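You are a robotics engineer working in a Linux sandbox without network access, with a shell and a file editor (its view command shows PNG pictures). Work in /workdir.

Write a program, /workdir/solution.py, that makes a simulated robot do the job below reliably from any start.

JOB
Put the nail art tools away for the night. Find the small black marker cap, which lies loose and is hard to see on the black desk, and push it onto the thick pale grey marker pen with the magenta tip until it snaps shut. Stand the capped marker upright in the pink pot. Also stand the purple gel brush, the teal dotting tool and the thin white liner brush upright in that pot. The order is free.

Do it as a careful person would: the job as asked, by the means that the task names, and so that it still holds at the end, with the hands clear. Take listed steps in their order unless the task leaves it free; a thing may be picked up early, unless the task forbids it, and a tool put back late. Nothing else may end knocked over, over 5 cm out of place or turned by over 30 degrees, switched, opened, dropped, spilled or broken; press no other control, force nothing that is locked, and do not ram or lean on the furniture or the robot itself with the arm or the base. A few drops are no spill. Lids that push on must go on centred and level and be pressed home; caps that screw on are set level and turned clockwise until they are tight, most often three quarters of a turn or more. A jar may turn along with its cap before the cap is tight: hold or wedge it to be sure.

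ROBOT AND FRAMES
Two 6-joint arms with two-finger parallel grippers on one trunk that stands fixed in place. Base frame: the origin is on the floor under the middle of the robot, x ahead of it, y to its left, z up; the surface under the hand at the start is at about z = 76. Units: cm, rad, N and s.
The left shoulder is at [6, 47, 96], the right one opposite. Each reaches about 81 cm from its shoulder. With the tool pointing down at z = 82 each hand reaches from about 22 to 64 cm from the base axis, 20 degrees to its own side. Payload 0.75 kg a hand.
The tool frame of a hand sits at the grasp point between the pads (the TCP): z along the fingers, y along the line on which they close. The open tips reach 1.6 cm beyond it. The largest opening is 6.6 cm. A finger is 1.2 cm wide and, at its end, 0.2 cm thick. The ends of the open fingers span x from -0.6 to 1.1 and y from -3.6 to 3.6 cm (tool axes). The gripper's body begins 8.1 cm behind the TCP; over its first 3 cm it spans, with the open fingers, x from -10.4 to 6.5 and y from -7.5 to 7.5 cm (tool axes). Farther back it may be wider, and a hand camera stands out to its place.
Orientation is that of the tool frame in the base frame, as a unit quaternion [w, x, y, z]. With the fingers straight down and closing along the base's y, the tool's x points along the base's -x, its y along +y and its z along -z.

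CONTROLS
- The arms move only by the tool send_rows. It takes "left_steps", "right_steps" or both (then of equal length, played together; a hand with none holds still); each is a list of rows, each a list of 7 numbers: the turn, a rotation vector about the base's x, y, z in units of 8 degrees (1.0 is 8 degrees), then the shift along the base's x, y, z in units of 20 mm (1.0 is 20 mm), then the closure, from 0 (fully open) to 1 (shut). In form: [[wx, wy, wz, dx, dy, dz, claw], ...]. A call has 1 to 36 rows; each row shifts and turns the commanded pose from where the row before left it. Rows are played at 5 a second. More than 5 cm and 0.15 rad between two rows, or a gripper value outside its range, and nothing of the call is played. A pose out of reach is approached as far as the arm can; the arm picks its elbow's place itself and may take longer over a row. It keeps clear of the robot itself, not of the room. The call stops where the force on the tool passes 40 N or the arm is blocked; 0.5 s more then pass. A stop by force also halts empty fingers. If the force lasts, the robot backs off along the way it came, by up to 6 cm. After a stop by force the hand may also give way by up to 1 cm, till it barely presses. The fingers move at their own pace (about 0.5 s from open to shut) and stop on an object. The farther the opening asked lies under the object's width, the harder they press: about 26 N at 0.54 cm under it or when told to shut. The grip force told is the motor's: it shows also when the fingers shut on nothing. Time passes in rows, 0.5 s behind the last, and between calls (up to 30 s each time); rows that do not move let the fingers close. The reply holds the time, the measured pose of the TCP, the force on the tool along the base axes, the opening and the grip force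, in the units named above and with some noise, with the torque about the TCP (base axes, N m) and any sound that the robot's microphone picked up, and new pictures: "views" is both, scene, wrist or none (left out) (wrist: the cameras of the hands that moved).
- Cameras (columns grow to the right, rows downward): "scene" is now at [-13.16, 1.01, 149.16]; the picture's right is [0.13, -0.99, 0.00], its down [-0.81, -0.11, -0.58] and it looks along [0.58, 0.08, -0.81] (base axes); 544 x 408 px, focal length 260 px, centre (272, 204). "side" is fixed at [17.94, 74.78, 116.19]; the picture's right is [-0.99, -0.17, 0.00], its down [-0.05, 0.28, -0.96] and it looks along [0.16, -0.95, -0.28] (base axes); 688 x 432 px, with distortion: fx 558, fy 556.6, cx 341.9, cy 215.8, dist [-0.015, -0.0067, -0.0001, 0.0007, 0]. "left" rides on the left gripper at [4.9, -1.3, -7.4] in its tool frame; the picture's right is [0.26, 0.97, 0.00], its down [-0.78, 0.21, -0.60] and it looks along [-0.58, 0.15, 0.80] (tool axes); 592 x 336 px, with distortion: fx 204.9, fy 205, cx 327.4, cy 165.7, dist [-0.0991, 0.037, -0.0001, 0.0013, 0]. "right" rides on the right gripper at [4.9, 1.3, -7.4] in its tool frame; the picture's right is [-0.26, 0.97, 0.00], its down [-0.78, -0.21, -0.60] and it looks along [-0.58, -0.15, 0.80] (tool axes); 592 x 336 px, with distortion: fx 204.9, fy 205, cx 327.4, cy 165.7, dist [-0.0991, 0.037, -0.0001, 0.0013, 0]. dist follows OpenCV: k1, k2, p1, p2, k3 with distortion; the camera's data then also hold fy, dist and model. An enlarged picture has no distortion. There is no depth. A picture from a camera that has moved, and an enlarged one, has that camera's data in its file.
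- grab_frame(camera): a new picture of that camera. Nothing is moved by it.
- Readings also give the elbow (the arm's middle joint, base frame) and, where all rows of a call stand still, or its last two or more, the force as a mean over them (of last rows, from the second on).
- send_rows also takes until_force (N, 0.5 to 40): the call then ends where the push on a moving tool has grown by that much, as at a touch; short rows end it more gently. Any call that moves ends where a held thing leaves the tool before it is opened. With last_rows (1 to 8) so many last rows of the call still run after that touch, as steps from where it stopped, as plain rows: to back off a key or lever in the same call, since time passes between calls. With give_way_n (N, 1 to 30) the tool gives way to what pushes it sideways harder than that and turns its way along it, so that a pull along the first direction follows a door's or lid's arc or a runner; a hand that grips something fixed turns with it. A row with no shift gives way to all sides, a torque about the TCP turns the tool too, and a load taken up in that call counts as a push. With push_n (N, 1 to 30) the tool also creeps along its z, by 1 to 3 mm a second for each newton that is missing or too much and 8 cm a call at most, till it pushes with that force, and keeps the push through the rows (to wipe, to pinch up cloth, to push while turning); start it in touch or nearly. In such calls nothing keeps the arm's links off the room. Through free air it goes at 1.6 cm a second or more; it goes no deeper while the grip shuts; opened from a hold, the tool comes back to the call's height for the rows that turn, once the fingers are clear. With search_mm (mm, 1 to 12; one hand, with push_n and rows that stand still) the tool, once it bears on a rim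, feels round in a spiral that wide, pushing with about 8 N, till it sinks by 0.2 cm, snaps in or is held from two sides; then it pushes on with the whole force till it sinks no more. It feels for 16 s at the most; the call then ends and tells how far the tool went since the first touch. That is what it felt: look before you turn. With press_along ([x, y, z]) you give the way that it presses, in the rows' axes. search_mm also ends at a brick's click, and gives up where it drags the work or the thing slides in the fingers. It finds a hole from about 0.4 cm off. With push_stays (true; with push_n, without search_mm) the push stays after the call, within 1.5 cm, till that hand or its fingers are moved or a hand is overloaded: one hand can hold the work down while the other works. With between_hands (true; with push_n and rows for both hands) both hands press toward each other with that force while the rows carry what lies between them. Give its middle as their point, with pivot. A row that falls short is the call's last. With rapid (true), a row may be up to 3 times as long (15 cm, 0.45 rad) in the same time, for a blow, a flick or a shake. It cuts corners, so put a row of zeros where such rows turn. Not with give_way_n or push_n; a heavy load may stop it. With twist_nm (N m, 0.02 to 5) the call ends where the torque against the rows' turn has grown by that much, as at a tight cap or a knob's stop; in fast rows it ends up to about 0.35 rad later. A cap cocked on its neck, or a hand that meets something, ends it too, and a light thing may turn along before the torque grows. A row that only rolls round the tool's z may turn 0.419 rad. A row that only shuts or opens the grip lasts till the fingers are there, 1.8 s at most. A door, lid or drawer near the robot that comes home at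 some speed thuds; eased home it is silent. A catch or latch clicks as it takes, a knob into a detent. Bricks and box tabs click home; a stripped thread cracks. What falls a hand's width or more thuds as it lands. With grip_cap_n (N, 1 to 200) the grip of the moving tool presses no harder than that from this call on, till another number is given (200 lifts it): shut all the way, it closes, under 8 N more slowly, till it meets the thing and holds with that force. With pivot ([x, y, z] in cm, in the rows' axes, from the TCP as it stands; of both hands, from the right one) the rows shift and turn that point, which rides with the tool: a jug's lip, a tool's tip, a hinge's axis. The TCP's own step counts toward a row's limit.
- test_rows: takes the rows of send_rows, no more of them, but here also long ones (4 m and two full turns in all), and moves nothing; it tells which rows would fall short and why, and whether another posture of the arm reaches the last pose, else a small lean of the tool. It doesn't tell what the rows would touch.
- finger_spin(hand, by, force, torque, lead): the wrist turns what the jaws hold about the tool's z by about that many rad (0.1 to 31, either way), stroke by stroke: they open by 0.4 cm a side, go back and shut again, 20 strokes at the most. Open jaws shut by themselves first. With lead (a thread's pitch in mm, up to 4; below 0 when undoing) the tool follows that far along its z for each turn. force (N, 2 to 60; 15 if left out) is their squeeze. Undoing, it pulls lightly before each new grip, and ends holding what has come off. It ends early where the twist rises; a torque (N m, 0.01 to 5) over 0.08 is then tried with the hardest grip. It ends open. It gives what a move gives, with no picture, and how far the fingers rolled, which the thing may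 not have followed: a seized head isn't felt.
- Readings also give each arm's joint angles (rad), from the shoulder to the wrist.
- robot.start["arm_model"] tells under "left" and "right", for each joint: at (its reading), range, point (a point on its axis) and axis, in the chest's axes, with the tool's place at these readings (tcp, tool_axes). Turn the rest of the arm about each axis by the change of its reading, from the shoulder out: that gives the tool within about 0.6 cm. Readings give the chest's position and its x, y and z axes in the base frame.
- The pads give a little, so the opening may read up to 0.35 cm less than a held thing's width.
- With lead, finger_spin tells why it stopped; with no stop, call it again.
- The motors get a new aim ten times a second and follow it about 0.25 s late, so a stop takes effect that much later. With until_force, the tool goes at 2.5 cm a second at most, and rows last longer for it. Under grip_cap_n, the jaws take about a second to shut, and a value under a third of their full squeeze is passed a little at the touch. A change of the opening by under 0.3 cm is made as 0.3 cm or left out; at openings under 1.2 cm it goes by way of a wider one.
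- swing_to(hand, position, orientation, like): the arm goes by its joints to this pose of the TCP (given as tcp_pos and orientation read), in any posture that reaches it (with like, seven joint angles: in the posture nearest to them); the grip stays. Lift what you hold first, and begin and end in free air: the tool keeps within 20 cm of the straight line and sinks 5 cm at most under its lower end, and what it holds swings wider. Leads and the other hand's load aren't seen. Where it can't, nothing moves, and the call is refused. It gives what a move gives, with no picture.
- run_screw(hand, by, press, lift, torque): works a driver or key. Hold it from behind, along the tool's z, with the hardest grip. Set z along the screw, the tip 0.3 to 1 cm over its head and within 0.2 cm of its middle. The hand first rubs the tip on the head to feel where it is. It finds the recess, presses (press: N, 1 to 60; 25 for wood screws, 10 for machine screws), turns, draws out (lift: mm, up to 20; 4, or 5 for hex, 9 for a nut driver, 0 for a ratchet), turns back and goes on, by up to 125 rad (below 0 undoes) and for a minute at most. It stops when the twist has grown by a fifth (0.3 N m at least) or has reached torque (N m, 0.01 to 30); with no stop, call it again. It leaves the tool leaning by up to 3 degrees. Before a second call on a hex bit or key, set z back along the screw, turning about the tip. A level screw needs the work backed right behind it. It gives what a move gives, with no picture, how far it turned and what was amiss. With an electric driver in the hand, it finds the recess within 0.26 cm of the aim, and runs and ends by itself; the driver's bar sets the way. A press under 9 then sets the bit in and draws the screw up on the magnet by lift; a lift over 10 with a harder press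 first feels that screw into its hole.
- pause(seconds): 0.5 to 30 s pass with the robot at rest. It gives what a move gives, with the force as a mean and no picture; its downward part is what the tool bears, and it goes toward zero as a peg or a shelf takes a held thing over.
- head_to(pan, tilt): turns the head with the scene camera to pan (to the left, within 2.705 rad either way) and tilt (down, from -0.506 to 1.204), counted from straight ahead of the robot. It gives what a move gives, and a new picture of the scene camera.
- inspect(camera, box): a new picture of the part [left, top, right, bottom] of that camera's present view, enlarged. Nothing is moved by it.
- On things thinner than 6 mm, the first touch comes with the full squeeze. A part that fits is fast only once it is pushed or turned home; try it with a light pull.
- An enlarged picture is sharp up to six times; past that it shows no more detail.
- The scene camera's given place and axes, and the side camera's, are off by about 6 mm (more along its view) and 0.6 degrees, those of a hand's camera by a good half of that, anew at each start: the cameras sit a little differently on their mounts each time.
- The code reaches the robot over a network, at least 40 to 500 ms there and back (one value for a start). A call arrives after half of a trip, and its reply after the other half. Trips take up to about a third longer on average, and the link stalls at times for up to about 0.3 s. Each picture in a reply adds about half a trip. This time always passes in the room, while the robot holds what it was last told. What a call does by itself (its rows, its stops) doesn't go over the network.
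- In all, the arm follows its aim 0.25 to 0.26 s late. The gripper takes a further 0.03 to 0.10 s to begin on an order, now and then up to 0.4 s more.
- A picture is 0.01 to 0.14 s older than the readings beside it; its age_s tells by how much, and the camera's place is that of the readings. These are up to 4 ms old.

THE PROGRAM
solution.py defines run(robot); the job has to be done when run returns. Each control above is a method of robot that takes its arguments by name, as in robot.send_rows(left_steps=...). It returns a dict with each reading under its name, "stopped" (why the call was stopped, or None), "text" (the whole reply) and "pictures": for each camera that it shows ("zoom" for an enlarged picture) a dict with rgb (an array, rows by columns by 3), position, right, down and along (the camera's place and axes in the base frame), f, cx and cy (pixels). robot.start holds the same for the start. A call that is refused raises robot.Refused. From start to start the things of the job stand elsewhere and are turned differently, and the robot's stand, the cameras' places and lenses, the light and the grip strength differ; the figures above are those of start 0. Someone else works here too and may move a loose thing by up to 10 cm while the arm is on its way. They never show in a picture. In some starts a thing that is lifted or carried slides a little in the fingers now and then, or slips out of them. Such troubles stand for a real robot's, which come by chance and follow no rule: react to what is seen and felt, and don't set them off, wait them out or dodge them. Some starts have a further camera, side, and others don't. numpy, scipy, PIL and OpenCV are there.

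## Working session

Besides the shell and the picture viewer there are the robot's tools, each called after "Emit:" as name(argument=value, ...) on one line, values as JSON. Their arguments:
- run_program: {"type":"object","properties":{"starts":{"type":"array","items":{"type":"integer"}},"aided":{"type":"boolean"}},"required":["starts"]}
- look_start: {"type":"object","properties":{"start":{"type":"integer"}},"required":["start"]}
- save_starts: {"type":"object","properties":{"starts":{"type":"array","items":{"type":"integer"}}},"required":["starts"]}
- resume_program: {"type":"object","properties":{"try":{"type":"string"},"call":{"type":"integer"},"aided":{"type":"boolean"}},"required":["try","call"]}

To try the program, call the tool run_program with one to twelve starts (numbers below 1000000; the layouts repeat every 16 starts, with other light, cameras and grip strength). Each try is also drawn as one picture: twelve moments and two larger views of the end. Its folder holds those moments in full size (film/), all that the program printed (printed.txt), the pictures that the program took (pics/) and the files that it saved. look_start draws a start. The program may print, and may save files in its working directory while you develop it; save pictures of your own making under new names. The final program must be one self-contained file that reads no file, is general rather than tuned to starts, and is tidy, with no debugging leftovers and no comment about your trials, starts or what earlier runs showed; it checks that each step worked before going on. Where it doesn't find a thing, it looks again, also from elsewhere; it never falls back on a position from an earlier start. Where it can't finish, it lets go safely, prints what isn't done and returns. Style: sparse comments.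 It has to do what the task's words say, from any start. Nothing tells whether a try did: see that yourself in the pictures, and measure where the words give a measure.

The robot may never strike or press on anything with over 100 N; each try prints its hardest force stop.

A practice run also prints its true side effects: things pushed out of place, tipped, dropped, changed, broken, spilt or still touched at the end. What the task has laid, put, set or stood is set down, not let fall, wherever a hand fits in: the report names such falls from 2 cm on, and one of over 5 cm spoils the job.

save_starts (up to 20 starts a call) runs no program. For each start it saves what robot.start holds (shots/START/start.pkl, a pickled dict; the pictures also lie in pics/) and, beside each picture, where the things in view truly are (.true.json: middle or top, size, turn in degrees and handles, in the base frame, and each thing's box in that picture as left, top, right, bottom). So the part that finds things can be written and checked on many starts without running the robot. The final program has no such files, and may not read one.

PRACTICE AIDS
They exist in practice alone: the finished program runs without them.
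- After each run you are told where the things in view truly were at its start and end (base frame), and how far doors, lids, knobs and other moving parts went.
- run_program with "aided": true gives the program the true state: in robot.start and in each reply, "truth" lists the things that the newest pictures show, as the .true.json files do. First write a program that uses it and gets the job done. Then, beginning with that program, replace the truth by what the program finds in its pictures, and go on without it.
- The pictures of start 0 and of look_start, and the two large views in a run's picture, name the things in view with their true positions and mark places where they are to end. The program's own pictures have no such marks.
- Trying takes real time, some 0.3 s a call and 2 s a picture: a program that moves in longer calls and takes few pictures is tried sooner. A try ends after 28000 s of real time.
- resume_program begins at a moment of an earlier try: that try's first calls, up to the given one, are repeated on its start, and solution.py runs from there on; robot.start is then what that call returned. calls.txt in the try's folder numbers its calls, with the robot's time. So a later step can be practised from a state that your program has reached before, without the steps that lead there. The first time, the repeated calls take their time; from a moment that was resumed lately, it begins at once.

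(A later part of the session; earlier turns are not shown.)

```bash
cd /workdir && cat dev/p2_vision.py
```

```text
# ---------------------------------------------------------------- things

class Thing:
    """A solid of revolution: radius over the distance from its base, and where it was last seen."""

    def __init__(self, name, colour, profile, length=None, tip=None):
        self.name, self.colour, self.tip = name, colour, tip
        self.profile = np.array(profile, float)
        self.body = self.profile[-1, 0]
        self.length = length or self.body
        self.radius = self.profile[:, 1].max()
        self.is_rod = self.length > 10
        self.base = self.axis = None
        self.state = 'lost'

    @property
    def pose(self):
        return self.base, self.axis

    @pose.setter
    def pose(self, pose):
        self.base, self.axis = pose

    def at(self, s):
        return self.base + np.multiply.outer(s, self.axis)

    def beads(self, pose=None):
        """Spheres (x, y, z, radius) that stand for it where clearances are reckoned."""
        base, axis = pose or self.pose
        if self.radius > 2:
            ring = heading(np.arange(20) * np.pi / 10) * (self.radius - 0.2)
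            points = np.concatenate([base + ring + Z * h for h in span(0.3, self.length - 0.25, 1.2)])
            return np.c_[points, np.full(len(points), 0.25)]
        s = span(0.3, self.length - 0.2, 0.6)
        return np.c_[base + np.outer(s, axis), np.interp(s, *self.profile.T, right=0.6 if self.tip == 'black' else 0.3)]

    def lying(self, x):
        """Poses on the desk from the middle's x, y and the heading."""
        axis = heading(x[..., 2])
        return x * [1, 1, 0] + Z * (DESK + self.radius) - axis * self.body / 2, axis

    def standing(self, x):
        base = x[..., :1] * X + x[..., 1:2] * Y + Z * DESK
        return base, base * 0 + Z

    def on_desk(self):
        """The way it rests on the desk, and the numbers that say where."""
        if abs(self.axis[2]) > 0.7:
            return self.standing, self.base[:2]
        return self.lying, np.r_[self.at(self.body / 2)[:2], bearing(self.axis)]


def make_things():
    handle = [(0, 0.2), (1.2, 0.4), (10.5, 0.4)]
    return {thing.name: thing for thing in (
        Thing('marker', 'white', [(0, 0.38), (0.3, 0.56), (10.1, 0.58)], 11.8, 'magenta'),
        Thing('gel brush', 'purple', handle, 14.2, 'tan'),
        Thing('dotting tool', 'teal', handle, 14.5),
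        Thing('liner brush', 'white', handle, 14.6, 'tan'),
        Thing('cap', 'black', [(0, 0.61), (0.8, 0.61), (1.65, 0.47), (2.2, 0.3)]),
        Thing('pot', 'pink', [(0, 3.05), (7.5, 3.3)]))}


POT_FLOOR, POT_MOUTH = 0.7, 2.9
NECK, CAP_MOUTH = 0.46, 0.58
FULL_OPENING = 6.6
FINGERTIP = np.array([0.36, 0, 1.6])
FINGERTIP_HALF_WIDTH = 0.51
GRIPPER_BODY = [[(-2.2, 2.2), (-7.7, 7.7), (-10.5, -7.6)], [(-3.6, 3.6), (-4.5, 4.5), (-10.5, -7.6)],
                [(-11.6, -3), (-2.5, 2.5), (-15.2, -9.8)], [(-3.8, 3), (-3, 3), (-23, -10)],
                [(2, 6.7), (-3.2, 3.2), (-11, -9)], [(2, 6.7), (-3.2, 3.2), (-9, -7.2)]]


def finger_section(side, opening, z):
    depth = FINGERTIP[2] - z
    xs = FINGERTIP[0] - FINGERTIP_HALF_WIDTH - 0.4 * min(depth, 6.5), FINGERTIP[0] + FINGERTIP_HALF_WIDTH + 0.235 * depth
    ys = opening / 2 + 0.078 * depth, opening / 2 + 0.19 + 0.47 * min(depth, 6.5)
    return grid(xs, side * np.array(ys), [z])


@functools.cache
def hand_shape(opening):
    """The gripper as convex parts of eight corners each in the tool frame: ten of the fingers, then the body."""
    levels = (1.6, 0.6, -0.6, -2.2, -4.6, -7.6)
    fingers = [np.r_[finger_section(side, opening, a), finger_section(side, opening, b)]
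               for a, b in zip(levels, levels[1:]) for side in (-1, 1)]
    return np.array(fingers + [grid(*box) for box in GRIPPER_BODY])


# ---------------------------------------------------------------- pictures

HUES = {'purple': (283, 24, 0.42), 'teal': (183, 32, 0.45), 'tan': (32, 18, 0.45), 'pink': (338, 36, 0.17)}


class View:
    """An undistorted picture, placed by the present calibration of the camera that took it."""

    def __init__(self, picture, camera, blocks=(), pot=None):
        self.rgb = picture['rgb'].astype(np.float32) * camera.balance
        self.f, self.centre, self.drift = picture['f'], np.array([picture['cx'], picture['cy']]), np.zeros(2)
        self.camera, self.reading, self.pot, self.maps = camera, camera.reading(picture), pot, {}
        self.place()
        self.depth = np.full(self.rgb.shape[:2], 1e3, np.float32)
        for corners in sorted(blocks, key=lambda corners: -norm(corners.mean(0) - self.eye)):
            if ((corners - self.eye) @ self.axes[:, 2]).min() > 1:
                distance = norm(corners.mean(0) - self.eye)
                hull = cv2.convexHull(self.project(corners).astype(np.int32))
                cv2.fillConvexPoly(self.depth, hull, distance)
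                cv2.polylines(self.depth, [hull], True, distance, int(2 * self.f * camera.doubt / distance) + 1)

    def place(self):
        self.eye, self.axes = self.camera.placed(self.reading)

    def project(self, points):
        local = (points - self.eye) @ self.axes
        return self.centre + self.f * (local[..., :2] / np.maximum(local[..., 2:], 0.5) + self.drift)

    def scale(self, point):
        """Pixels to the centimetre at a point."""
        return self.f / max((point - self.eye) @ self.axes[:, 2], 0.5)

    def signal(self, colour):
        """A map that is higher on things of this colour than around them."""
        if colour not in self.maps:
            rgb = cv2.GaussianBlur(self.rgb, (0, 0), 0.8)
            high, low = rgb.max(2), rgb.min(2)
            if colour == 'black':
                value = -2.5 * np.log(ndimage.grey_opening(rgb.mean(2), 5) + 8)
            elif colour == 'white':
                value = np.log(np.maximum(2 * low - high, 0) + 25)
            elif colour == 'magenta':
                red, green, blue = np.moveaxis(rgb, 2, 0)
                excess = red - green - 1.5 * np.maximum(blue - red, 0) - np.maximum(green - blue, 0)
                value = np.clip(2.2 * excess / (red + 12), 0, 1)
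            else:
                hue, width, saturation = HUES[colour]
                off = (cv2.cvtColor(rgb, cv2.COLOR_RGB2HSV)[..., 0] - hue + 180) % 360 - 180
                value = np.minimum((high - low) / (high + 45) / saturation, 1) * np.clip(2 - 1.5 * abs(off) / width, 0, 1)
                value *= np.clip((high - 25) / 45, 0, 1)
            self.maps[colour] = value.astype(np.float32)
        return self.maps[colour]

    def sample(self, colour, pixels):
        return ndimage.map_coordinates(self.signal(colour), np.moveaxis(pixels[..., ::-1] - 0.5, -1, 0), order=1, mode='nearest')

    def value(self, colour, points):
        return self.sample(colour, self.project(points))

    def shows(self, points, colour=None):
        """Which points are in the picture and not behind a hand or the pot. Black is lost in front of a hand too."""
        ray = points - self.eye
        at = np.moveaxis(self.project(points)[..., ::-1] - 0.5, -1, 0)
        seen = ndimage.map_coordinates(self.depth, at, order=0) > (500 if colour == 'black' else norm(ray))
        if self.pot is not None and colour != 'pink':
            flat, offset = ray[..., :2], (self.pot.base - self.eye)[:2]
            square = dot(flat, flat) + 1e-9
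            middle = flat @ offset / square
            half = middle ** 2 - (offset @ offset - self.pot.radius ** 2) / square
            for t in (middle - np.sqrt(abs(half)), middle + np.sqrt(abs(half))):
                seen &= (half < 0) | (t < 0) | (t > 1) | (self.eye[2] + t * ray[..., 2] > DESK + self.pot.length)
        return seen


def white_balance(rgb):
    """Gains that make the mostly grey room of a wide picture neutral."""
    rgb = cv2.blur(rgb.astype(np.float32), (5, 5)).reshape(-1, 3)
    rgb = rgb[(rgb.mean(1) > 25) & (rgb.max(1) < 235)]
    if len(rgb) < 500:
        return np.ones(3, np.float32)
    return np.clip(1 / np.median(rgb / rgb.mean(1, keepdims=True), 0), 0.75, 1.3).astype(np.float32)


# ---------------------------------------------------------------- finding things

def rod_score(view, rod, base, axis):
    """How well each pose puts the rod on a bar of its colour and width, with the right tip: (sum, weight)."""
    base, axis = base[:, None], axis[:, None]
    side = unit(np.cross(axis, base + axis * 5 - view.eye))

    def value(colour, s, across=0.0):
        return view.value(colour, base + axis * np.array(s)[:, None] + side * across)

    def bar(colour, s, inner, outer):
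        inside = np.minimum(value(colour, s, inner), value(colour, s, -inner))
        return inside - np.maximum(value(colour, s, outer), value(colour, s, -outer))

    r, end = rod.radius, rod.body
    along = list(np.linspace(1.2, end - 0.5, 9))
    parts = [(along, bar(rod.colour, along, r - 0.2, r + 0.22)),
             ([-0.3], value(rod.colour, [0.4]) - value(rod.colour, [-0.45]))]
    if rod.name != 'marker':
        parts.append(([end + 0.9, end + 1.9], 1.5 * bar('white', [end + 0.9, end + 1.9], 0.05, 0.55)))
        if rod.colour != 'white':
            parts.append(([end + 0.3], value(rod.colour, [end - 0.5]) - value(rod.colour, [end + 0.5])))
        if rod.tip:
            parts.append(([13.5, 13.9], 2 * bar(rod.tip, [13.5, 13.9], 0, 0.5)))
    elif rod.tip == 'magenta':
        neck = end + np.linspace(0.3, 0.9, 5)
        parts.append((neck, 1.5 * bar(rod.tip, neck, 0.1, 0.8)))
    else:
        parts.append(([end + 0.3], value('white', [end - 0.5]) - value('white', [end + 0.5])))
        parts.append(([end + 0.8, end + 1.5], bar('black', [end + 0.8, end + 1.5], 0.2, 0.8)))
    stations = np.concatenate([s for s, _ in parts])
    seen = view.shows(base + axis * stations[:, None])
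    scores = np.clip(np.concatenate([v for _, v in parts], 1), -0.2, 0.55) / 0.55
    return (scores * seen).sum(1), seen.sum(1)


def blob_score(view, thing, base, axis):
    """How well each pose puts the outline of a squat thing on an edge of its colour: (sum, weight).

    The flat top of the standing cap is as light as the desk, so there the outline follows its near rim.
    """
    s, r = thing.profile.T
    step = max(0.09, 1.6 / view.scale(base[0])) * (2 if thing.radius > 2 else 1)
    sight = unit(base - view.eye)[:, None]
    side = unit(np.cross(axis[:, None], sight) + 1e-6)
    rise = np.cross(sight, side)
    slant, depth = dot(axis[:, None], rise)[..., None], dot(axis[:, None], sight)[..., None]
    u, v = heading(np.r_[np.arange(16) * np.pi / 8, 0, 0, 0, np.pi, np.pi, np.pi]).T[:2, None, :, None]
    width = np.hypot(u, v * depth) + 1e-6
    ring = (s * slant * v + r * width).argmax(2)[..., None]
    level = s[ring]
    level[:, 16:, 0] = np.tile([0.25, 0.45, 0.7], 2) * thing.body
    radius = np.interp(level, s, r)
    notch = np.where((thing.name == 'cap') & (level == thing.body) & (axis[:, None, 2:] > 0.7), -1, 1)
    edge = base[:, None] + level * axis[:, None] + radius * notch * (u * side + v * depth ** 2 * rise) / width
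    out = (u * side + v * rise) * step
    inner = view.value(thing.colour, edge - out)
    if thing.name == 'cap':
        core = base[:, None] + axis[:, None] * thing.body * np.array([[0.25], [0.45], [0.65]])
        inner = np.minimum(inner, view.value(thing.colour, core).min(1, keepdims=True) + 0.15)
    seen = view.shows(edge + out, thing.colour)
    scores = np.clip(inner - view.value(thing.colour, edge + out), -0.3, 0.4) / 0.4
    return (scores * seen).sum(1), seen.sum(1)


def evidence(thing, views, poses):
    base, axis = np.broadcast_arrays(*(np.atleast_2d(p) for p in poses))
    scorer = rod_score if thing.is_rod else blob_score
    return np.sum([scorer(view, thing, base, axis) for view in views], 0)


def match(thing, views, poses):
    """Score of each pose, 1 at best; poses that are mostly hidden score low."""
    total, weight = evidence(thing, views, poses)
    return total / np.maximum(weight + len(views) ** 0.5, (9 if thing.is_rod else 17) * len(views) ** 0.5)


def missing(thing, views):
    """Whether the views show a thing's place, and show that it is not there."""
    total, weight = evidence(thing, views, thing.pose)[:, 0]
    return weight > 6 and total < 0.35 * weight


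def climb(score, start, spread, rounds=6, count=90):
    """Random search with a shrinking spread for the best score near a start."""
    rng = np.random.default_rng(0)
    best, spread = np.array(start, float), np.array(spread, float)
    for k in range(rounds):
        trials = best + rng.normal(size=(count, len(best))) * spread * 0.62 ** k
        trials[0] = best
        scores = score(trials)
        best = trials[scores.argmax()]
    return best, scores.max()


def search(thing, views, family, trials, spread, keep=4):
    """The best distinct poses of a family, as (score, numbers), the best first."""
    def score(x):
        return match(thing, views, family(x))

    if not len(trials):
        return []
    scores = np.concatenate([score(part) for part in np.array_split(trials, len(trials) // 4000 + 1)])
    found = []
    for _ in range(keep):
        start = trials[scores.argmax()]
        x, value = climb(score, start, spread)
        found.append((value, x))
        scores[norm((trials - start) / spread) < 6] = -9
    return sorted(found, key=lambda item: -item[0])


def desk_trials(thing, views, centre, reach, lying):
    """Poses worth trying on the desk around a centre: those at the spots that look most like the thing."""
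    step = 0.2 if thing.length < 3 else 0.3
    around = thing.radius * 1.3 + 0.6
    xs, ys = (span(max(c - reach, low) - around, min(c + reach, high) + around, step) for c, (low, high) in zip(centre, DESK_AREA))
    points = grid(xs, ys, [DESK + (thing.radius if lying else thing.body * 0.35)])
    ring = (heading(np.arange(12) * np.pi / 6)[:, :2] * around / step).round().astype(int)
    total, count = 0, 0.5
    for view in views:
        seen = view.shows(points, thing.colour).reshape(len(xs), -1)
        value = ndimage.uniform_filter(view.value(thing.colour, points).reshape(seen.shape), 3 if step < 0.3 else 1)
        rises = [np.clip(value - np.roll(value, shift, (0, 1)), -0.5, 0.4) * np.roll(seen, shift, (0, 1)) for shift in ring]
        total, count = total + np.mean(rises, 0) * seen, count + seen
    rim = ring.max()
    contrast = np.pad((total / count)[rim:-rim, rim:-rim], rim)
    contrast = (contrast * (ndimage.maximum_filter(contrast, 3) - contrast < 0.04)).ravel()
    best = np.argsort(-contrast)[:400]
    points = points[best[contrast[best] > 0.03], :2]
    if not lying:
        return points
    angles = np.arange(0, 2 * np.pi, np.pi / (45 if thing.is_rod else 8))
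    return np.c_[np.repeat(points, len(angles), 0), np.tile(angles, len(points))]


# ---------------------------------------------------------------- measuring things

def outline(view, thing, pose, count=44):
    """Points on the silhouette as (distance along the axis, offset from it), and their image normals."""
    base, axis = pose
    spokes = heading(np.arange(32) * np.pi / 16) @ frame(axis, view.eye - base + 1e-4).T
    s = np.repeat(thing.profile[:, 0], 32)
    offsets = np.concatenate([spokes * r for r in thing.profile[:, 1]])
    pixels = view.project(base + np.outer(s, axis) + offsets)
    hull = cv2.convexHull(pixels.astype(np.float32), returnPoints=False)[:, 0]
    after = np.roll(hull, -1)
    sides = pixels[after] - pixels[hull]
    weights = norm(sides) + 0.25 * norm(sides).mean()
    run = (np.arange(count) + 0.5) / count * weights.sum()
    k = np.searchsorted(np.cumsum(weights), run)
    t = 1 - (np.cumsum(weights)[k] - run) / weights[k]
    s = s[hull[k]] * (1 - t) + s[after[k]] * t
    offsets = offsets[hull[k]] * (1 - t[:, None]) + offsets[after[k]] * t[:, None]
    normals = unit(sides[k, ::-1] * [1, -1])
    return s, offsets, normals * np.sign(dot(normals, pixels[hull[k]] - pixels[hull].mean(0)))[:, None]


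def find_edges(view, colour, pixels, normals, reach):
    """Where the signal falls most along each normal, and which of these edges are clear."""
    steps = np.arange(-np.ceil(reach) - 3, np.ceil(reach) + 3.1, 0.5)
    lines = pixels[:, None] + steps[:, None] * normals[:, None]
    along = normals[:, None, ::-1] * [1, -1]
    profile = np.mean([view.sample(colour, lines + along * d) for d in (-1.5, 0, 1.5)], 0)
    fall = -ndimage.gaussian_filter1d(profile, 2, axis=1, order=1, mode='nearest') * 7
    k = (fall * (1 - 0.4 * (steps / steps[-1]) ** 2))[:, 4:-4].argmax(1) + 4
    rows = np.arange(len(k))
    before, peak, after = fall[rows, k - 1], fall[rows, k], fall[rows, k + 1]
    shift = steps[k] + 0.5 * np.clip((after - before) / np.maximum(4 * peak - 2 * before - 2 * after, 1e-6), -1, 1)
    return pixels + shift[:, None] * normals, (peak > 0.12) & (k > 4) & (k < len(steps) - 5)


def near_arc(view, centre, axis, radius, angles):
    """Offsets along the near side of a circle around an axis, and their image normals, which point along the axis."""
    facing, side, _ = frame(axis, view.eye - centre).T
    offsets = (np.outer(np.cos(angles), facing) + np.outer(np.sin(angles), side)) * radius
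    normals = unit(np.gradient(view.project(centre + offsets), axis=0)[:, ::-1] * [1, -1])
    return offsets, normals * np.sign(normals @ (view.project(centre + axis * 0.1) - view.project(centre)))[:, None]


def flanks(view, centre, axis, radii):
    """Offsets to both sides of an axis for each radius, and their image normals."""
    side, middle = frame(axis, view.eye - centre)[:, 1], view.project(centre)
    across = unit(view.project(centre + axis * 0.1) - middle)[::-1] * [1, -1]
    across *= np.sign(across @ (view.project(centre + side * 0.1) - middle))
    return np.outer(np.kron(radii, [1, -1]), side), np.outer([1, -1] * len(radii), across)


def body_lines(view, thing, pose):
    """Where a thing has edges, as groups of (colour, distances along its axis, offsets from it, outward normals)."""
    base, axis = pose
    s, offsets, normals = outline(view, thing, pose)
    if not thing.is_rod:
        if thing.name == 'cap' and axis[2] > 0.7 and view.eye[2] > base[2] + thing.body:
            offsets[s > thing.body - 1e-3] *= -1
        return [(thing.colour, s, offsets, normals)]
    keep, seam, fan = s < thing.body - 0.15, base + axis * thing.body, span(-0.45, 0.45, 0.3)
    lines = [(thing.colour, s[keep], offsets[keep], normals[keep])]
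    if thing.tip == 'magenta':
        offsets, normals = near_arc(view, seam, axis, thing.radius if (view.eye - seam) @ axis < 0 else NECK, fan)
        lines += [('magenta', np.full(4, thing.body), offsets, -normals),
                  ('magenta', thing.body + np.repeat([0.35, 0.6, 1.5], 2), *flanks(view, seam, axis, [NECK, NECK, 0.09]))]
    elif thing.colour != 'white' or thing.tip == 'black':
        lines += [(thing.colour, np.full(4, thing.body), *near_arc(view, seam, axis, thing.radius, fan))]
    return lines


def neck_lines(view, marker, pose):
    """The foot and the flanks of the marker's neck."""
    seam, heights = pose[0] + pose[1] * marker.body, span(0.1, 0.6, 0.1)
    offsets, normals = near_arc(view, seam, pose[1], NECK, span(-1.4, 1.4, 0.1))
    return [('magenta', np.full(len(offsets), marker.body), offsets, -normals),
            ('magenta', marker.body + np.repeat(heights, 2), *flanks(view, seam, pose[1], np.full(len(heights), NECK)))]


def rim_lines(seat, view, cap, pose):
    """The rim of the cap's mouth where it hides the neck of the marker."""
    offsets, normals = near_arc(view, *pose, CAP_MOUTH, span(-1.2, 1.2, 0.1))
    aside = abs((pose[0] + offsets - seat) @ frame(pose[1], view.eye - pose[0])[:, 1])
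    keep = aside <= max(0.33, aside.min())
    return [('magenta', np.zeros(keep.sum()), offsets[keep], normals[keep])]


class Edges:
    """Edges of one thing as measured in one view."""

    def __init__(self, view, thing, pose, reach, lines=body_lines):
        self.view, self.thing = view, thing
        base, axis = pose
        parts = []
        for colour, s, offsets, normals in lines(view, thing, pose):
            points = base + np.outer(s, axis) + offsets
            scale = view.scale(base + axis * (thing.body / 2 if lines is body_lines else s[0]))
            found, clear = find_edges(view, colour, view.project(points), normals, max(reach * scale, 1.5))
            shown = view.shows(points, colour) & view.shows(points + normals @ view.axes[:, :2].T * 3 / scale, colour)
            parts.append((s, offsets, normals, found, clear & shown, shown))
        s, offsets, normals, found, clear, shown = (np.concatenate(p) for p in zip(*parts))
        self.s, self.offsets, self.normals, self.pixels = s[clear], offsets[clear], normals[clear], found[clear]
        self.noise, self.expected = (0.5 + 0.015 * scale) * (1 if lines is body_lines else 0.55), shown.sum()

    def misfit(self, pose):
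        points = pose[0] + np.outer(self.s, pose[1]) + self.offsets
        return dot(self.view.project(points) - self.pixels, self.normals) / self.noise

    def agreeing(self, pose):
        return int((abs(self.misfit(pose)) < 2.5).sum())


def soften(misfit):
    """Residuals whose squares make a cost that all but ignores outliers."""
    return np.sign(misfit) * 1.5 * np.sqrt(np.log1p((misfit / 1.5) ** 2))


def fit(thing, views, family, start, spread, reaches=(0.25, 0.12, 0.07), drifting=()):
    """Refine a pose of a family on the edges in the views: its numbers, and the share of edges that agree.

    The aim of the drifting views is corrected along with it.
    """
    def numbers(z):
        for view, drift in zip(drifting, z[len(start):].reshape(-1, 2)):
            view.drift = 0.005 * drift
        return start + z[:len(start)] * spread

    z = np.zeros(len(start) + 2 * len(drifting))
    for reach in reaches:
        pose = family(numbers(z))
        edges = [Edges(view, thing, pose, reach) for view in views]

        def residuals(z):
            pose = family(numbers(z))
            return np.concatenate([soften(e.misfit(pose) * min(1, 0.1 / reach)) for e in edges] + [z])

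        z = least_squares(residuals, z, max_nfev=20).x
    x = numbers(z)
    return x, sum(e.agreeing(family(x)) for e in edges) / (sum(e.expected for e in edges) + 3)


def mouth_offset(cap, marker, rotation, views):
    """How far the mouth of the held cap is from its seat on the marker, or None where the views don't tell.

    The first view is from the hand that holds the marker, the second from the one, so turned, that holds the cap.
    """
    spread = np.array([0.25, 0.25, 0.2, 0.2, 0.05, 0.2, 0.03, 0.03])

    def poses(z):
        x = z * spread
        views[0].drift = x[6:]
        return shifted(marker.pose, x[:3]), shifted(cap.pose, rotation @ x[3:6])

    z = np.zeros(len(spread))
    for reach in (0.45, 0.3, 0.2, 0.1, 0.06):
        below, above = poses(z)
        rim = functools.partial(rim_lines, below[0] + below[1] * marker.body)
        pairs = [(Edges(view, marker, below, reach, neck_lines), Edges(view, cap, above, reach, rim)) for view in views]

        def residuals(z):
            both = poses(z)
            return np.concatenate([soften(e.misfit(pose) * 0.06 / reach) for pair in pairs for e, pose in zip(pair, both)] + [z])

        z = least_squares(residuals, z, max_nfev=20).x
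    below, above = poses(z)
    if pairs[1][0].agreeing(below) > 12 and pairs[1][1].agreeing(above) > 4:
        return above[0] - below[0] - below[1] * marker.body


def spot(thing, views, centre, reach, keep=4):
    """Search the desk around a centre for a thing: (score, pose) of the likeliest places, the best first.

    One view cannot tell a standing cap from a lying one, so then it is taken to rest as it did.
    """
    postures, found = [thing.is_rod], []
    if thing.name == 'cap':
        postures = [False, True] if len(views) > 1 or thing.base is None else [thing.axis[2] < 0.7]
    for lying in postures:
        family = thing.lying if lying else thing.standing
        spread = np.array([0.3, 0.3, 0.5 / thing.length] if lying else [0.15 * thing.radius + 0.1] * 2)
        handicap = 0.06 if lying and not thing.is_rod else 0
        trials = desk_trials(thing, views, centre, reach, lying)
        found += [(score - handicap, family(x)) for score, x in search(thing, views, family, trials, spread, keep)]
    return sorted(found, key=lambda item: -item[0])


def spot_in_pot(rod, pot, views):
    """Search the pot for a rod: (score, pose) of the likeliest ways for it to stand there, the best first."""
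    def family(x):
        butt, mouth = (pot.base + x[..., k:k + 2] @ [X, Y] + Z * height for k, height in ((0, POT_FLOOR), (2, pot.length)))
        return butt, unit(mouth - butt)

    trials = grid(span(-2.5, 2.5, 0.5), span(-2.5, 2.5, 0.5), np.arange(48) * np.pi / 24)
    trials = trials[norm(trials[:, :2]) < 2.6]
    trials = np.c_[trials[:, :2], heading(trials[:, 2])[:, :2] * (POT_MOUTH - rod.radius)]
    return [(score, family(x)) for score, x in search(rod, views, family, trials, np.array([0.5, 0.5, 0.25, 0.25]))]


def measure(thing, views, doubt=0.4):
    """Refine where a thing rests on the desk; tell whether the views bear it out."""
    family, x = thing.on_desk()
    x, share = fit(thing, views, family, x, np.array([doubt, doubt, 0.8 * doubt / thing.length])[:len(x)])
    if share > 0.45:
        thing.pose = family(x)
    return share > 0.45
```

```bash
cd /workdir && cat dev/p3_arm.py dev/p4_cal.py
```

```text
# ---------------------------------------------------------------- the robot's geometry and its errors

def camera_pose(picture):
    axes = np.stack([picture['right'], picture['down'], picture['along']], 1)
    return np.array(picture['position'], float), Rotation.from_matrix(axes).as_matrix()


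def read_pose(reply, side):
    w, x, y, z = reply[side + '_orientation']
    return np.array(reply[side + '_tcp_pos'], float), Rotation.from_quat([x, y, z, w]).as_matrix()


class Head:
    """The scene camera, kept still. Its error is a shift and a turn in its own axes."""

    name, SPREAD = 'scene', np.array([0.5, 0.5, 0.8, 0.01, 0.01, 0.01])

    def __init__(self, picture):
        self.lens, self.balance = picture, white_balance(picture['rgb'])
        self.error, self.doubt = np.zeros(len(self.SPREAD)), 0.3
        self.q = camera_pose(picture)

    def reading(self, picture):
        return camera_pose(picture)

    def placed(self, reading):
        position, axes = reading
        return position + axes @ self.error[:3], axes @ turn(self.error[3:])


class Lag:
    """How far each joint's command has to lead it: by a sag, and by a dead band along its way."""

    BAND = np.array([3.5, 18, 5.5, 1, 3, 2.5]) * 1e-3
    NOISE = np.array([2, 2.5, 3.5, 5, 5, 5]) * 1e-3

    def __init__(self):
        self.mean = np.c_[np.zeros(6), self.BAND]
        self.cov = np.array([np.diag([0.02, 0.2 * band]) ** 2 for band in self.BAND])

    def lead(self, way):
        return self.mean[:, 0] + way * self.mean[:, 1]

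    def learn(self, lead, moved, way):
        """A Kalman filter step for the joints that stand at an edge of their band."""
        self.cov[:, 0, 0] += (0.0015 + 0.04 * norm(moved)) ** 2
        edge = np.where(way, way, np.sign(moved) * (abs(moved) > 0.002))
        for k in np.flatnonzero(edge):
            row = np.array([1, edge[k]])
            gain = self.cov[k] @ row / (row @ self.cov[k] @ row + self.NOISE[k] ** 2)
            self.mean[k] += gain * (lead[k] - row @ self.mean[k])
            self.cov[k] -= np.outer(gain, row @ self.cov[k])
        self.mean[:, 1] = np.clip(self.mean[:, 1], 0.4 * self.BAND, 1.8 * self.BAND)


class Arm:
    """An arm with its gripper and camera. Its error holds the joints' offsets, a shift and a lean of the
    shoulder, and a shift and a turn of the camera's mount."""

    UPPER, FORE, HAND, BEND = 30.585, 30.0, 19.97, 0.19595
    SPREAD = np.array([0.04] * 6 + [0.6] * 3 + [0.006] * 2 + [0.3] * 3 + [0.006] * 3)
    GIVE = np.array([3.2, 4.2, 2.2, 1, 1, 1]) * 1e-3
    LOW = np.array([-0.8, -1.5, 0.8, -2.7, 0.33, -2.93])
    HIGH = np.array([2.2, 1.12, 2.8, 2.7, 2.1, 2.93])

    def __init__(self, name, start):
        self.name, self.mirror = name, -1 if name == 'left' else 1
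        self.shoulder = np.array([6.0, -47.0 * self.mirror, 96.0])
        self.error, self.doubt = np.zeros(len(self.SPREAD)), 0.6
        self.lens = start['pictures'][name]
        self.balance = white_balance(self.lens['rgb'])
        (position, rotation), (eye, axes) = read_pose(start, name), camera_pose(self.lens)
        self.mount = rotation.T @ (eye - position), rotation.T @ axes
        self.read(start)
        self.aim, self.lag, self.claw = self.q, Lag(), 0.0
        self.load = self.hold = None
        inward = heading(1.15 * self.mirror)
        self.home = self.inverse(np.array([31, -33 * self.mirror, 101]), frame(0.25 * inward - Z, -inward))

    def read(self, reply):
        self.q = self.inverse(*read_pose(reply, self.name))
        self.opening = reply[self.name + '_gripper_width']
        self.force = np.array(reply[self.name + '_contact_force'])

    def chain(self, q):
        """Elbow, wrist and tool rotation for joint angles."""
        waist = about_z(self.mirror * q[0])
        elbow = self.shoulder + waist @ about_y(q[1] + self.BEND)[:, 2] * self.UPPER
        forearm = waist @ about_y(q[1] + q[2])
        rotation = forearm @ about_z(self.mirror * q[3]) @ about_y(q[4]) @ about_z(self.mirror * q[5])
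        return elbow, elbow + forearm[:, 2] * self.FORE, rotation

    def forward(self, q):
        _, wrist, rotation = self.chain(q)
        return wrist + rotation[:, 2] * self.HAND, rotation

    def inverse(self, position, rotation):
        wrist = position - rotation[:, 2] * self.HAND - self.shoulder
        cosine = (wrist @ wrist - self.UPPER ** 2 - self.FORE ** 2) / (2 * self.UPPER * self.FORE)
        bend = np.arccos(np.clip(cosine, -1, 1))
        lift = np.arctan2(norm(wrist[:2]), wrist[2]) - np.arctan2(self.FORE * np.sin(bend), self.UPPER + self.FORE * cosine)
        m = (about_z(bearing(wrist)) @ about_y(lift + bend)).T @ rotation
        return np.array([self.mirror * bearing(wrist), lift - self.BEND, bend + self.BEND, self.mirror * bearing(m[:, 2]),
                         np.arccos(np.clip(m[2, 2], -1, 1)), self.mirror * np.arctan2(m[2, 1], -m[2, 0])])

    def push(self, force):
        """The lead that the joints' commands need for the tool to push with a force."""
        moves = np.array([self.forward(self.q + step)[0] for step in np.eye(6) * 0.01]) - self.forward(self.q)[0]
        return self.GIVE * (moves @ force)

    def lean(self):
        x, y = self.error[9:11]
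        return about_y(y) @ np.roll(about_y(x), -1, (0, 1))

    def pose(self, q=None):
        """Where the tool truly is at these joint readings, or now."""
        position, rotation = self.forward((self.q if q is None else q) + self.error[:6])
        lean = self.lean()
        return self.shoulder + self.error[6:9] + lean @ (position - self.shoulder), lean @ rotation

    def joints(self, pose):
        """The joint readings at which the tool truly is at this pose."""
        back = self.lean().T
        return self.inverse(self.shoulder + back @ (pose[0] - self.shoulder - self.error[6:9]), back @ pose[1]) - self.error[:6]

    def strain(self, q):
        """A cost that grows towards the ends of the joints' useful ranges and is infinite beyond them."""
        slack = np.minimum(q - self.LOW, self.HIGH - q)
        return np.exp(-slack / [0.15, 0.15, 0.25, 0.15, 0.15, 0.15]).sum() if slack.min() > 0 else np.inf

    def reading(self, picture):
        eye, axes = camera_pose(picture)
        rotation = axes @ self.mount[1].T
        return self.inverse(eye - rotation @ self.mount[0], rotation)

    def placed(self, q):
        position, rotation = self.pose(q)
        return position + rotation @ (self.mount[0] + self.error[11:14]), rotation @ turn(self.error[14:17]) @ self.mount[1]

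    def parts(self, pose=None, opening=None):
        position, rotation = pose or self.pose()
        return position + hand_shape(round(self.opening if opening is None else opening, 1)) @ rotation.T

    def forearm(self):
        """The corners of a box around the forearm."""
        elbow, wrist, _ = self.chain(self.q + self.error[:6])
        return elbow + grid((-3.5, 3.5), (-3.5, 3.5), (-3, self.FORE + 3)) @ frame(wrist - elbow, Z).T

    def beads(self, pose=None, opening=None):
        """Spheres over the hand and along the forearm."""
        pose = pose or self.pose()
        parts = self.parts(pose, opening)
        shares = grid(*[span(0, 1, 0.25)] * 3)[:, None]
        weights = np.prod(np.where(grid([0, 1], [0, 1], [0, 1]), shares, 1 - shares), 2)
        points = np.concatenate([parts[:10].reshape(-1, 3), (weights @ parts[10:]).reshape(-1, 3)])
        forearm = np.linspace(*self.chain(self.joints(pose))[:2], 12)
        return np.r_[np.c_[points, np.full(len(points), 0.2)], np.c_[forearm, np.full(12, 4.5)]]

    def carried(self, pose=None):
        """The pose of the load for a pose of the tool."""
        position, rotation = pose or self.pose()
        return position + rotation @ self.hold[0], rotation @ self.hold[1]

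    def note_hold(self):
        self.hold = hold_of(self.pose(), self.load.pose)


def hold_of(tool, thing):
    """A thing's pose in the tool frame."""
    return (thing[0] - tool[0]) @ tool[1], thing[1] @ tool[1]


def tool_pose(hold, thing, pointing):
    """The tool's pose that puts a held thing at a pose, turned about its axis so that the fingers point some way."""
    across = Z if abs(hold[1][2]) < 0.85 else -X
    rotation = frame(thing[1], pointing) @ frame(hold[1], across).T
    return thing[0] - rotation @ hold[0], rotation


def shifted(pose, shift):
    return pose[0] + shift, pose[1]


def raised(pose, height):
    return shifted(pose, Z * height)


def backed(pose, distance):
    return shifted(pose, -distance * pose[1][:, 2])


def stand_gap(points):
    return np.maximum(points[..., 0] - STAND_EDGE, points[..., 2] - STAND_TOP).min()


def headroom(points):
    """Least distance from the desk, the things along its back and sides, and the robot's stand."""
    x, y, z = points.reshape(-1, 3).T
    floor = DESK + np.clip((x - 53) * 0.5, 0, 2) + np.clip((x - 62) * 4, 0, 30) + np.clip((abs(y) - 38) * 1.5, 0, 13)
    return min((z - floor).min(), stand_gap(points))


def bead_gap(a, b):
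    return (norm(a[:, None, :3] - b[:, :3]) - a[:, 3:] - b[:, 3]).min()


def hand_gap(pose, opening, beads):
    """Least distance from a hand to the spheres, or of its body to the room."""
    shape = hand_shape(round(opening, 1))
    local = (beads[:, :3] - pose[0]) @ pose[1]
    near = norm(local + 8 * Z) < 20
    outside = np.maximum(np.maximum(shape.min(1) - local[near, None], local[near, None] - shape.max(1)), 0)
    parts = pose[0] + shape @ pose[1].T
    return min((norm(outside) - beads[near, 3:]).min(initial=6), headroom(parts[10:]), stand_gap(parts[:10]))


def crowding(gap, least=0.25):
    return 3 * np.exp(-gap / 0.7) if gap > least else np.inf


# ---------------------------------------------------------------- calibration

def floating(thing):
    """Poses near those on the desk, with a free height and pitch besides."""
    def family(x):
        base, axis = thing.lying(x[..., :3])
        return base + Z * (x[..., 3:4] - x[..., 4:5] * thing.body / 2), unit(axis + Z * x[..., 4:5])
    return family


def sight_rod(view, rod, doubt):
    """Edges of a lying rod in a view whose camera may be off by some centimetres, or None."""
    _, x = rod.on_desk()
    family = floating(rod)
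    steps = span(-doubt, doubt, 0.3)
    trials = grid(span(-doubt, doubt, 0.6), steps, span(-0.06, 0.06, 0.2 / doubt) * doubt, [0], [0])
    trials[:, :2] = trials[:, :2] @ about_z(x[2])[:2, :2].T
    spread = np.array([0.4, 0.4, 0.04, 0.4 * doubt, 0.02 * doubt])
    score, x = search(rod, [view], family, trials + np.r_[x, 0, 0], spread, keep=2)[0]
    if score < 0.35:
        return None
    x, share = fit(rod, [view], family, x, spread)
    return Edges(view, rod, family(x), 0.08) if share > 0.4 else None


def adjust(sightings, blur=1.0):
    """Fit the errors of the cameras and the places of the things on the desk to all sightings together."""
    cameras = list({e.view.camera: None for e in sightings})
    views = list({e.view: None for e in sightings})
    places = {e.thing: e.thing.on_desk() for e in sightings}
    spreads = [c.SPREAD for c in cameras] + [np.array([3, 3, 0.3])[:len(x)] for _, x in places.values()]
    cuts, spread = np.cumsum([len(s) for s in spreads])[:-1], np.concatenate(spreads)

    def residuals(z):
        parts = np.split(z * spread, cuts)
        for camera, error in zip(cameras, parts):
            camera.error = error
        for (thing, (family, x)), shift in zip(places.items(), parts[len(cameras):]):
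            thing.pose = family(x + shift)
        for view in views:
            view.place()
        return np.concatenate([soften(e.misfit(e.thing.pose) / blur) for e in sightings] + [z])

    z = np.zeros(len(spread))
    z[:cuts[len(cameras) - 1]] = np.concatenate([c.error / c.SPREAD for c in cameras])
    residuals(least_squares(residuals, z, max_nfev=15, ftol=1e-4).x)
```

```bash
cd /workdir && cat dev/p5_rig.py dev/p6_find.py
```

```text
# ---------------------------------------------------------------- moving and looking

def row_poses(arm, aims, pace):
    """Tool poses along a line through joint space, as far apart as rows at this pace allow."""
    fine = np.concatenate([np.linspace(a, b, int(abs(b - a).max() / 0.008) + 2)[1:] for a, b in zip(aims, aims[1:])])
    kept, before = [arm.forward(aims[0])], None
    last = aims[0]
    for q in fine:
        pose = arm.forward(q)
        cosine = (np.trace(pose[1] @ kept[-1][1].T) - 1) / 2
        if before and (norm(pose[0] - kept[-1][0]) > pace or cosine < np.cos(0.13) or abs(q - last).max() > 0.2):
            kept.append(before)
            last = q
        before = pose
    return kept + [before]


class Rig:
    """The robot and what is known of the things on the desk."""

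    STILL = np.array([1.5, 1.5, 2, 4, 4, 8]) * 1e-3

    def __init__(self, robot):
        self.robot = robot
        self.arms = [Arm(side, robot.start) for side in SIDES]
        self.head, self.heard = None, ''
        self.things = make_things()
        self.marker, self.cap, self.pot = (self.things[name] for name in ('marker', 'cap', 'pot'))
        self.rods = [thing for thing in self.things.values() if thing.is_rod]

    def other(self, arm):
        return self.arms[arm is self.arms[0]]

    def call(self, control, **arguments):
        reply = getattr(self.robot, control)(**arguments)
        self.heard += ''.join(line for line in reply['text'].splitlines() if line.startswith('heard'))
        for arm in self.arms if control != 'inspect' else ():
            arm.read(reply)
        return reply

    def command(self, arm, aims, pace=3.0, rest=1):
        """Move an arm's commanded pose through joint angles; tell whether it was stopped on the way."""
        poses = row_poses(arm, [arm.aim, *aims], pace)
        rows = [np.r_[turn_between(a[1], b[1]) / np.radians(8), (b[0] - a[0]) / 2, arm.claw].tolist()
                for a, b in zip(poses, poses[1:])] + [[0.0] * 6 + [arm.claw]] * rest
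        for first in range(0, len(rows), 36):
            reply = self.call('send_rows', **{arm.name + '_steps': rows[first:first + 36]})
            stopped = reply['stopped'] or 'out of reach' in reply['text']
            if stopped:
                break
        stopped = stopped or abs(aims[-1] - arm.q).max() > 0.25
        arm.aim, arm.lag = (arm.q, Lag()) if stopped else (aims[-1], arm.lag)
        self.check_loads()
        return stopped

    def check_loads(self):
        for arm in self.arms:
            if arm.load:
                thing = arm.load
                thing.pose = arm.carried()
                if arm.opening < 0.25:
                    arm.load, thing.state = None, 'lost'
                    raise Trouble(f'the {thing.name} slipped out')

    def drive(self, arm, path, **options):
        """Send an arm along joint readings, each with the lead that sag and friction take up."""
        start, last, way, aims = arm.q, arm.q, np.zeros(6), []
        for q in path:
            moves = abs(q - last) > self.STILL
            way, last = np.where(moves, np.sign(q - last), way), np.where(moves, q, last)
            aims.append(q + arm.lag.lead(way))
        if self.command(arm, aims, **options):
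            raise Trouble(f'the {arm.name} hand was stopped')
        arm.lag.learn(arm.aim - arm.q, arm.q - start, way)

    def settle(self, arm, pose, tolerance):
        """Correct an arm until its tool is within a tolerance of a pose, or as near as its joints allow."""
        target = arm.joints(pose)
        for tries_left in range(7, -1, -1):
            position, rotation = arm.pose()
            miss = max(norm(position - pose[0]), 5 * norm(turn_between(rotation, pose[1])))
            if miss < tolerance or miss > 4 or not tries_left or (abs(target - arm.q) < self.STILL).all():
                break
            self.drive(arm, [target])
        if miss > tolerance + 0.4:
            raise Trouble(f'the {arm.name} hand is held up')

    def line(self, arm, pose):
        """Joint readings along the straight way to a pose."""
        position, rotation = arm.pose()
        swing = turn_between(rotation, pose[1])
        count = int(norm(pose[0] - position) / 1.5 + norm(swing) / 0.1) + 1
        path = [arm.joints((position + (pose[0] - position) * t, turn(swing * t) @ rotation))
                for t in np.arange(1, count + 1) / count]
        if abs(np.diff([arm.q] + path, axis=0)).max() > 0.6:
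            raise Trouble(f'the {arm.name} hand cannot go straight there')
        return path

    def slide(self, arm, pose, tolerance=None, pace=1.2):
        self.drive(arm, self.line(arm, pose), pace=pace)
        if tolerance:
            self.settle(arm, pose, tolerance)

    def obstacles(self, arm=None, skip=()):
        """Spheres over the things that lie or stand about, and over the other arm and its load."""
        beads = [thing.beads() for thing in self.things.values() if thing.state in ('loose', 'potted') and thing not in skip]
        if arm:
            other = self.other(arm)
            beads += [other.beads()] + ([other.load.beads()] if other.load and other.load not in skip else [])
        return np.concatenate(beads + [[[0, 0, 0, 1.0]]])

    def room(self, arm, q, beads):
        """Least clearance of a hand, its forearm and its load at these joint readings."""
        pose = arm.pose(q)
        forearm = np.c_[np.linspace(*arm.chain(q)[:2], 4)[2:], [4.5, 4.5]]
        gaps = [hand_gap(pose, arm.opening, beads), bead_gap(forearm, beads), arm.parts(pose)[:2, :, 2].min() - DESK]
        if arm.load:
            load = arm.load.beads(arm.carried(pose))
            gaps += [bead_gap(load, beads), headroom(load[:, :3])]
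        return min(gaps)

    def route(self, arm, target):
        """Joint readings that lead to a target with room to spare, higher up where the direct way has none."""
        beads = self.obstacles(arm)
        first, last = self.room(arm, arm.q, beads), self.room(arm, target, beads)
        (start, _), (end, _) = poses = arm.pose(), arm.pose(target)
        ways = [[]]
        for rise, inward in itertools.product((5, 10, 16), (0, 7)):
            lifted = [shifted(pose, Z * max(min(start[2], end[2]) + rise - pose[0][2], 1)
                              + unit((arm.shoulder - pose[0]) * [1, 1, 0]) * inward) for pose in poses]
            corners = [q for q in map(arm.joints, lifted) if np.isfinite(arm.strain(q))]
            ways += [corners, corners[:1] + [arm.home] + corners[1:]]
        best = -np.inf, None
        for way in sorted(ways, key=lambda way: any(q is arm.home for q in way)):
            corners = [arm.q] + way + [target]
            spare = np.inf
            for q in np.concatenate([np.linspace(a, b, int(abs(b - a).max() / 0.09) + 3)[1:] for a, b in zip(corners, corners[1:])]):
                position = arm.pose(q)[0]
                needed = min(3, first - 0.3 + 0.2 * abs(q - arm.q).max() / 0.09, last - 0.3 + 0.25 * norm(position - end))
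                spare = min(spare, self.room(arm, q, beads) - needed)
                if spare < best[0]:
                    break
            best = max(best, (spare, corners[1:]), key=lambda item: item[0])
            if spare > 0:
                break
        if best[0] < -1.5:
            raise Trouble(f'the {arm.name} hand has no free way')
        return best[1]

    def travel(self, arm, pose, tolerance=0.5):
        self.drive(arm, self.route(arm, arm.joints(pose)))
        self.settle(arm, pose, tolerance)

    def park(self, arm):
        if abs(arm.q - arm.home).max() > 0.15:
            self.drive(arm, self.route(arm, arm.home))

    def grip(self, arm, opening):
        arm.claw = float(np.clip(1 - opening / FULL_OPENING, 0, 1))
        self.command(arm, [arm.q + arm.lag.lead(0)], rest=4)

    def look(self, camera, points, margin):
        """An enlarged picture of the points and a margin around them."""
        eye, axes = camera.placed(camera.q)
        local = (np.atleast_2d(points) - eye) @ axes
        depth, lens = np.maximum(local[:, 2:], 2), camera.lens
        rays = local[:, :2] / depth
        square, (k1, k2) = np.minimum(dot(rays, rays), 3)[:, None], lens.get('dist', (0, 0))[:2]
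        pixels = [lens['cx'], lens['cy']] + lens['f'] * rays * (1 + k1 * square + k2 * square ** 2)
        full, pad = np.array(lens['rgb'].shape[1::-1]), margin * lens['f'] / depth
        low, high = np.clip((pixels - pad).min(0), 0, full), np.clip((pixels + pad).max(0), 0, full)
        size = full * max(((high - low) / full).max(), 1 / 6)
        corner = np.clip((low + high - size) / 2, 0, full - size)
        return self.picture(camera, np.r_[corner, corner + size])

    def picture(self, camera, box):
        picture = self.call('inspect', camera=camera.name, box=[int(v) for v in box])['pictures']['zoom']
        blocks = np.concatenate([arm.parts()[:10] if arm is camera else [*arm.parts(), arm.forearm()] for arm in self.arms])
        return View(picture, camera, blocks, self.pot if self.pot.state == 'loose' else None)


class Scout(Rig):
    """Calibrates the cameras and keeps track of the things."""

    LEAST_SCORE, LEAST_SCORE_IN_POT = 0.66, 0.5
    MIDDLE = np.array([42, 0, DESK])

    def __init__(self, robot):
        super().__init__(robot)
        self.calibrated, self.overviews = False, []

    def survey(self):
        return self.look(self.head, grid((24, 60), (-36, 36), [DESK]), 0)

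    def vacant(self, thing, pose):
        """Whether no other thing is known to be at that place."""
        if thing is self.pot:
            return True
        points = pose[0] + np.outer([0.45, 0.7, 0.95], pose[1]) * thing.body
        if self.pot.state == 'loose' and pose[0][2] < DESK + 0.65 and norm((points[0] - self.pot.base)[:2]) < self.pot.radius:
            return False
        beads = self.obstacles(skip=[thing, self.pot, self.cap])
        return max(bead_gap(np.r_[point, 0][None], beads) for point in points) > 0.5 * thing.radius

    def locate(self, thing, views, centre=MIDDLE, reach=50):
        """Find and measure a thing on the desk in these views; tell whether it was there."""
        for score, pose in spot(thing, views, centre[:2], reach)[:2]:
            if score > self.LEAST_SCORE and self.vacant(thing, pose):
                before, thing.pose, thing.state = thing.base, pose, 'loose'
                measure(thing, views)
                for rod in self.rods:
                    if thing is self.pot and rod.state == 'potted':
                        rod.base = rod.base + thing.base - before
                return True
        return False

    def locate_in_pot(self, rod, views):
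        for score, pose in spot_in_pot(rod, self.pot, views):
            if score > self.LEAST_SCORE_IN_POT and self.vacant(rod, pose):
                rod.pose, rod.state = pose, 'potted'
                return True
        return False

    def follow_pot(self, views):
        """Measure the pot again, in wider pictures if it has left its place; tell how far it has moved."""
        pot, before = self.pot, self.pot.base
        if not self.locate(pot, views, before, 2) and missing(pot, views):
            if not self.locate(pot, [self.look(view.camera, before, 17) for view in views], before, 14):
                raise Trouble('the pot is not where it was')
        return norm(pot.base - before)

    def viewpoints(self, arm, target, count, distance):
        """Joint readings, unlike each other, from which a hand's camera has a clear view of a point."""
        rng, beads, options = np.random.default_rng(1), self.obstacles(arm), []
        screen = self.pot.beads() if self.pot.state == 'loose' and target[2] < DESK + 3 and distance < 20 else None
        for tilt, azimuth, roll, far in rng.uniform([0, -np.pi, -np.pi, 0.83], [1.0, np.pi, np.pi, 1.18], (900, 4)):
            sight = heading(azimuth) * np.sin(tilt) - Z * np.cos(tilt)
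            rotation, eye = frame(sight, heading(roll)) @ about_y(0.3), target - sight * distance * far
            q = arm.joints((eye - rotation @ arm.mount[0], rotation))
            if arm.strain(q) < 0.5 and self.room(arm, q, beads) > 4:
                if screen is None or bead_gap(np.c_[np.linspace(eye, target, 12)[:-2], np.zeros(10)], screen) > 1.2:
                    options.append(q)
        options = np.reshape(options, (-1, 6))
        chosen = [options[norm(options - arm.q).argmin()]] if len(options) else []
        for _ in range(min(count, len(options)) - 1):
            apart = norm((options[:, None] - chosen) * [3, 2, 2, 1.5, 2, 0.5]).min(1)
            chosen.append(options[apart.argmax()])
        return sorted(chosen, key=lambda q: -q[5])

    def views_of(self, target, distance, margin):
        """Pictures of a point from two sides, taken by the nearer hand."""
        arm = self.arms[int(target[1] < 0)]
        self.park(self.other(arm))
        views = []
        for q in self.viewpoints(arm, target, 2, distance):
            self.drive(arm, self.route(arm, q), rest=3)
            views.append(self.look(arm, target, margin))
        return views

    def calibrate(self):
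        """Work out the errors of both arms and all cameras from the rods as they lie."""
        for arm in self.arms:
            self.park(arm)
        self.head = Head(self.call('head_to', pan=0.0, tilt=0.93)['pictures']['scene'])
        view = self.survey()
        for thing in [self.pot] + self.rods:
            self.locate(thing, [view])
        rods = [rod for rod in self.rods if rod.state == 'loose']
        if len(rods) < 2:
            raise Trouble('the tools were not found')
        views, sightings = [view], [Edges(view, rod, rod.pose, 0.1) for rod in rods]
        middle = np.mean([rod.at(rod.body / 2) for rod in rods], 0)
        for arm in self.arms:
            size = np.tile(arm.lens['rgb'].shape[1::-1], 2)
            for k, q in enumerate(self.viewpoints(arm, middle - Y * arm.mirror * 3, 7, 25.5)):
                self.drive(arm, self.route(arm, q), rest=3)
                views.append(self.picture(arm, size * [0.185, 0, 0.895, 0.71]))
                sightings += filter(None, (sight_rod(views[-1], rod, 4.5 if k < 2 else 2) for rod in rods))
                if k < 3:
                    adjust(sightings, 20)
                    adjust(sightings, 4)
            self.park(arm)
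            arm.doubt = 0.15
        adjust(sightings, 3)
        adjust([Edges(view, rod, rod.pose, 0.15) for view in views for rod in rods])
        self.calibrated, self.overviews = True, views[1:]

    def take_stock(self):
        """See from the head where the pot and the loose tools are now."""
        view = self.survey()
        for rod in self.rods:
            if rod.state == 'loose' and missing(rod, [view]):
                rod.state = 'lost'
        if not self.locate(self.pot, [view]):
            self.pot.state = 'lost'
            self.find(self.pot)
        for rod in self.rods:
            if rod.state == 'lost':
                self.locate(rod, [view])

    def sweep(self, thing):
        """Views from the hands of one part of the desk after another, from where a thing was last seen."""
        last = self.MIDDLE if thing.base is None else thing.base
        for target in sorted(grid((29, 42, 55), (-25, -8, 8, 25), [DESK]), key=lambda target: norm(target - last)):
            views = self.views_of(target, 25, 13)
            if views:
                yield views, target, 13

    def find(self, thing):
        """Look for a lost thing, from the head and then from the hands."""
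        if thing.state != 'lost':
            return
        if thing is self.cap:
            return self.find_cap()
        if thing.is_rod and self.locate_in_pot(thing, self.views_of(self.pot.at(8), 24, 10) + [self.view_of_pot(self.head)]):
            return
        for views, centre, reach in self.sweep(thing):
            if self.locate(thing, views, centre, reach):
                return
        raise Trouble(f'the {thing.name} is not to be seen')

    def find_cap(self):
        """Go and look closely at the dark spots on the desk, the likeliest first."""
        cap, tried = self.cap, []
        tiles = [self.look(self.head, (x, y, DESK), 0) for x in (33, 50) for y in (-14, 14)]
        first, self.overviews = (self.overviews + tiles, self.MIDDLE, 50), []
        for views, centre, reach in itertools.chain([first], self.sweep(cap)):
            spots = [pose[0] + pose[1] for score, pose in spot(cap, views, centre[:2], reach, 8) if score > 0.35 and self.vacant(cap, pose)]
            for place in spots[:6 if reach > 20 else 2]:
                if all(norm(place - other) > 1.5 for other in tried):
                    tried.append(place)
                    close = self.views_of(place, 16, 3)
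                    if close and self.locate(cap, close, place, 2.5):
                        return
        raise Trouble('the cap is not to be seen')

    def view_of_pot(self, camera):
        return self.look(camera, self.pot.at(np.array([0, 15])), 8)
```

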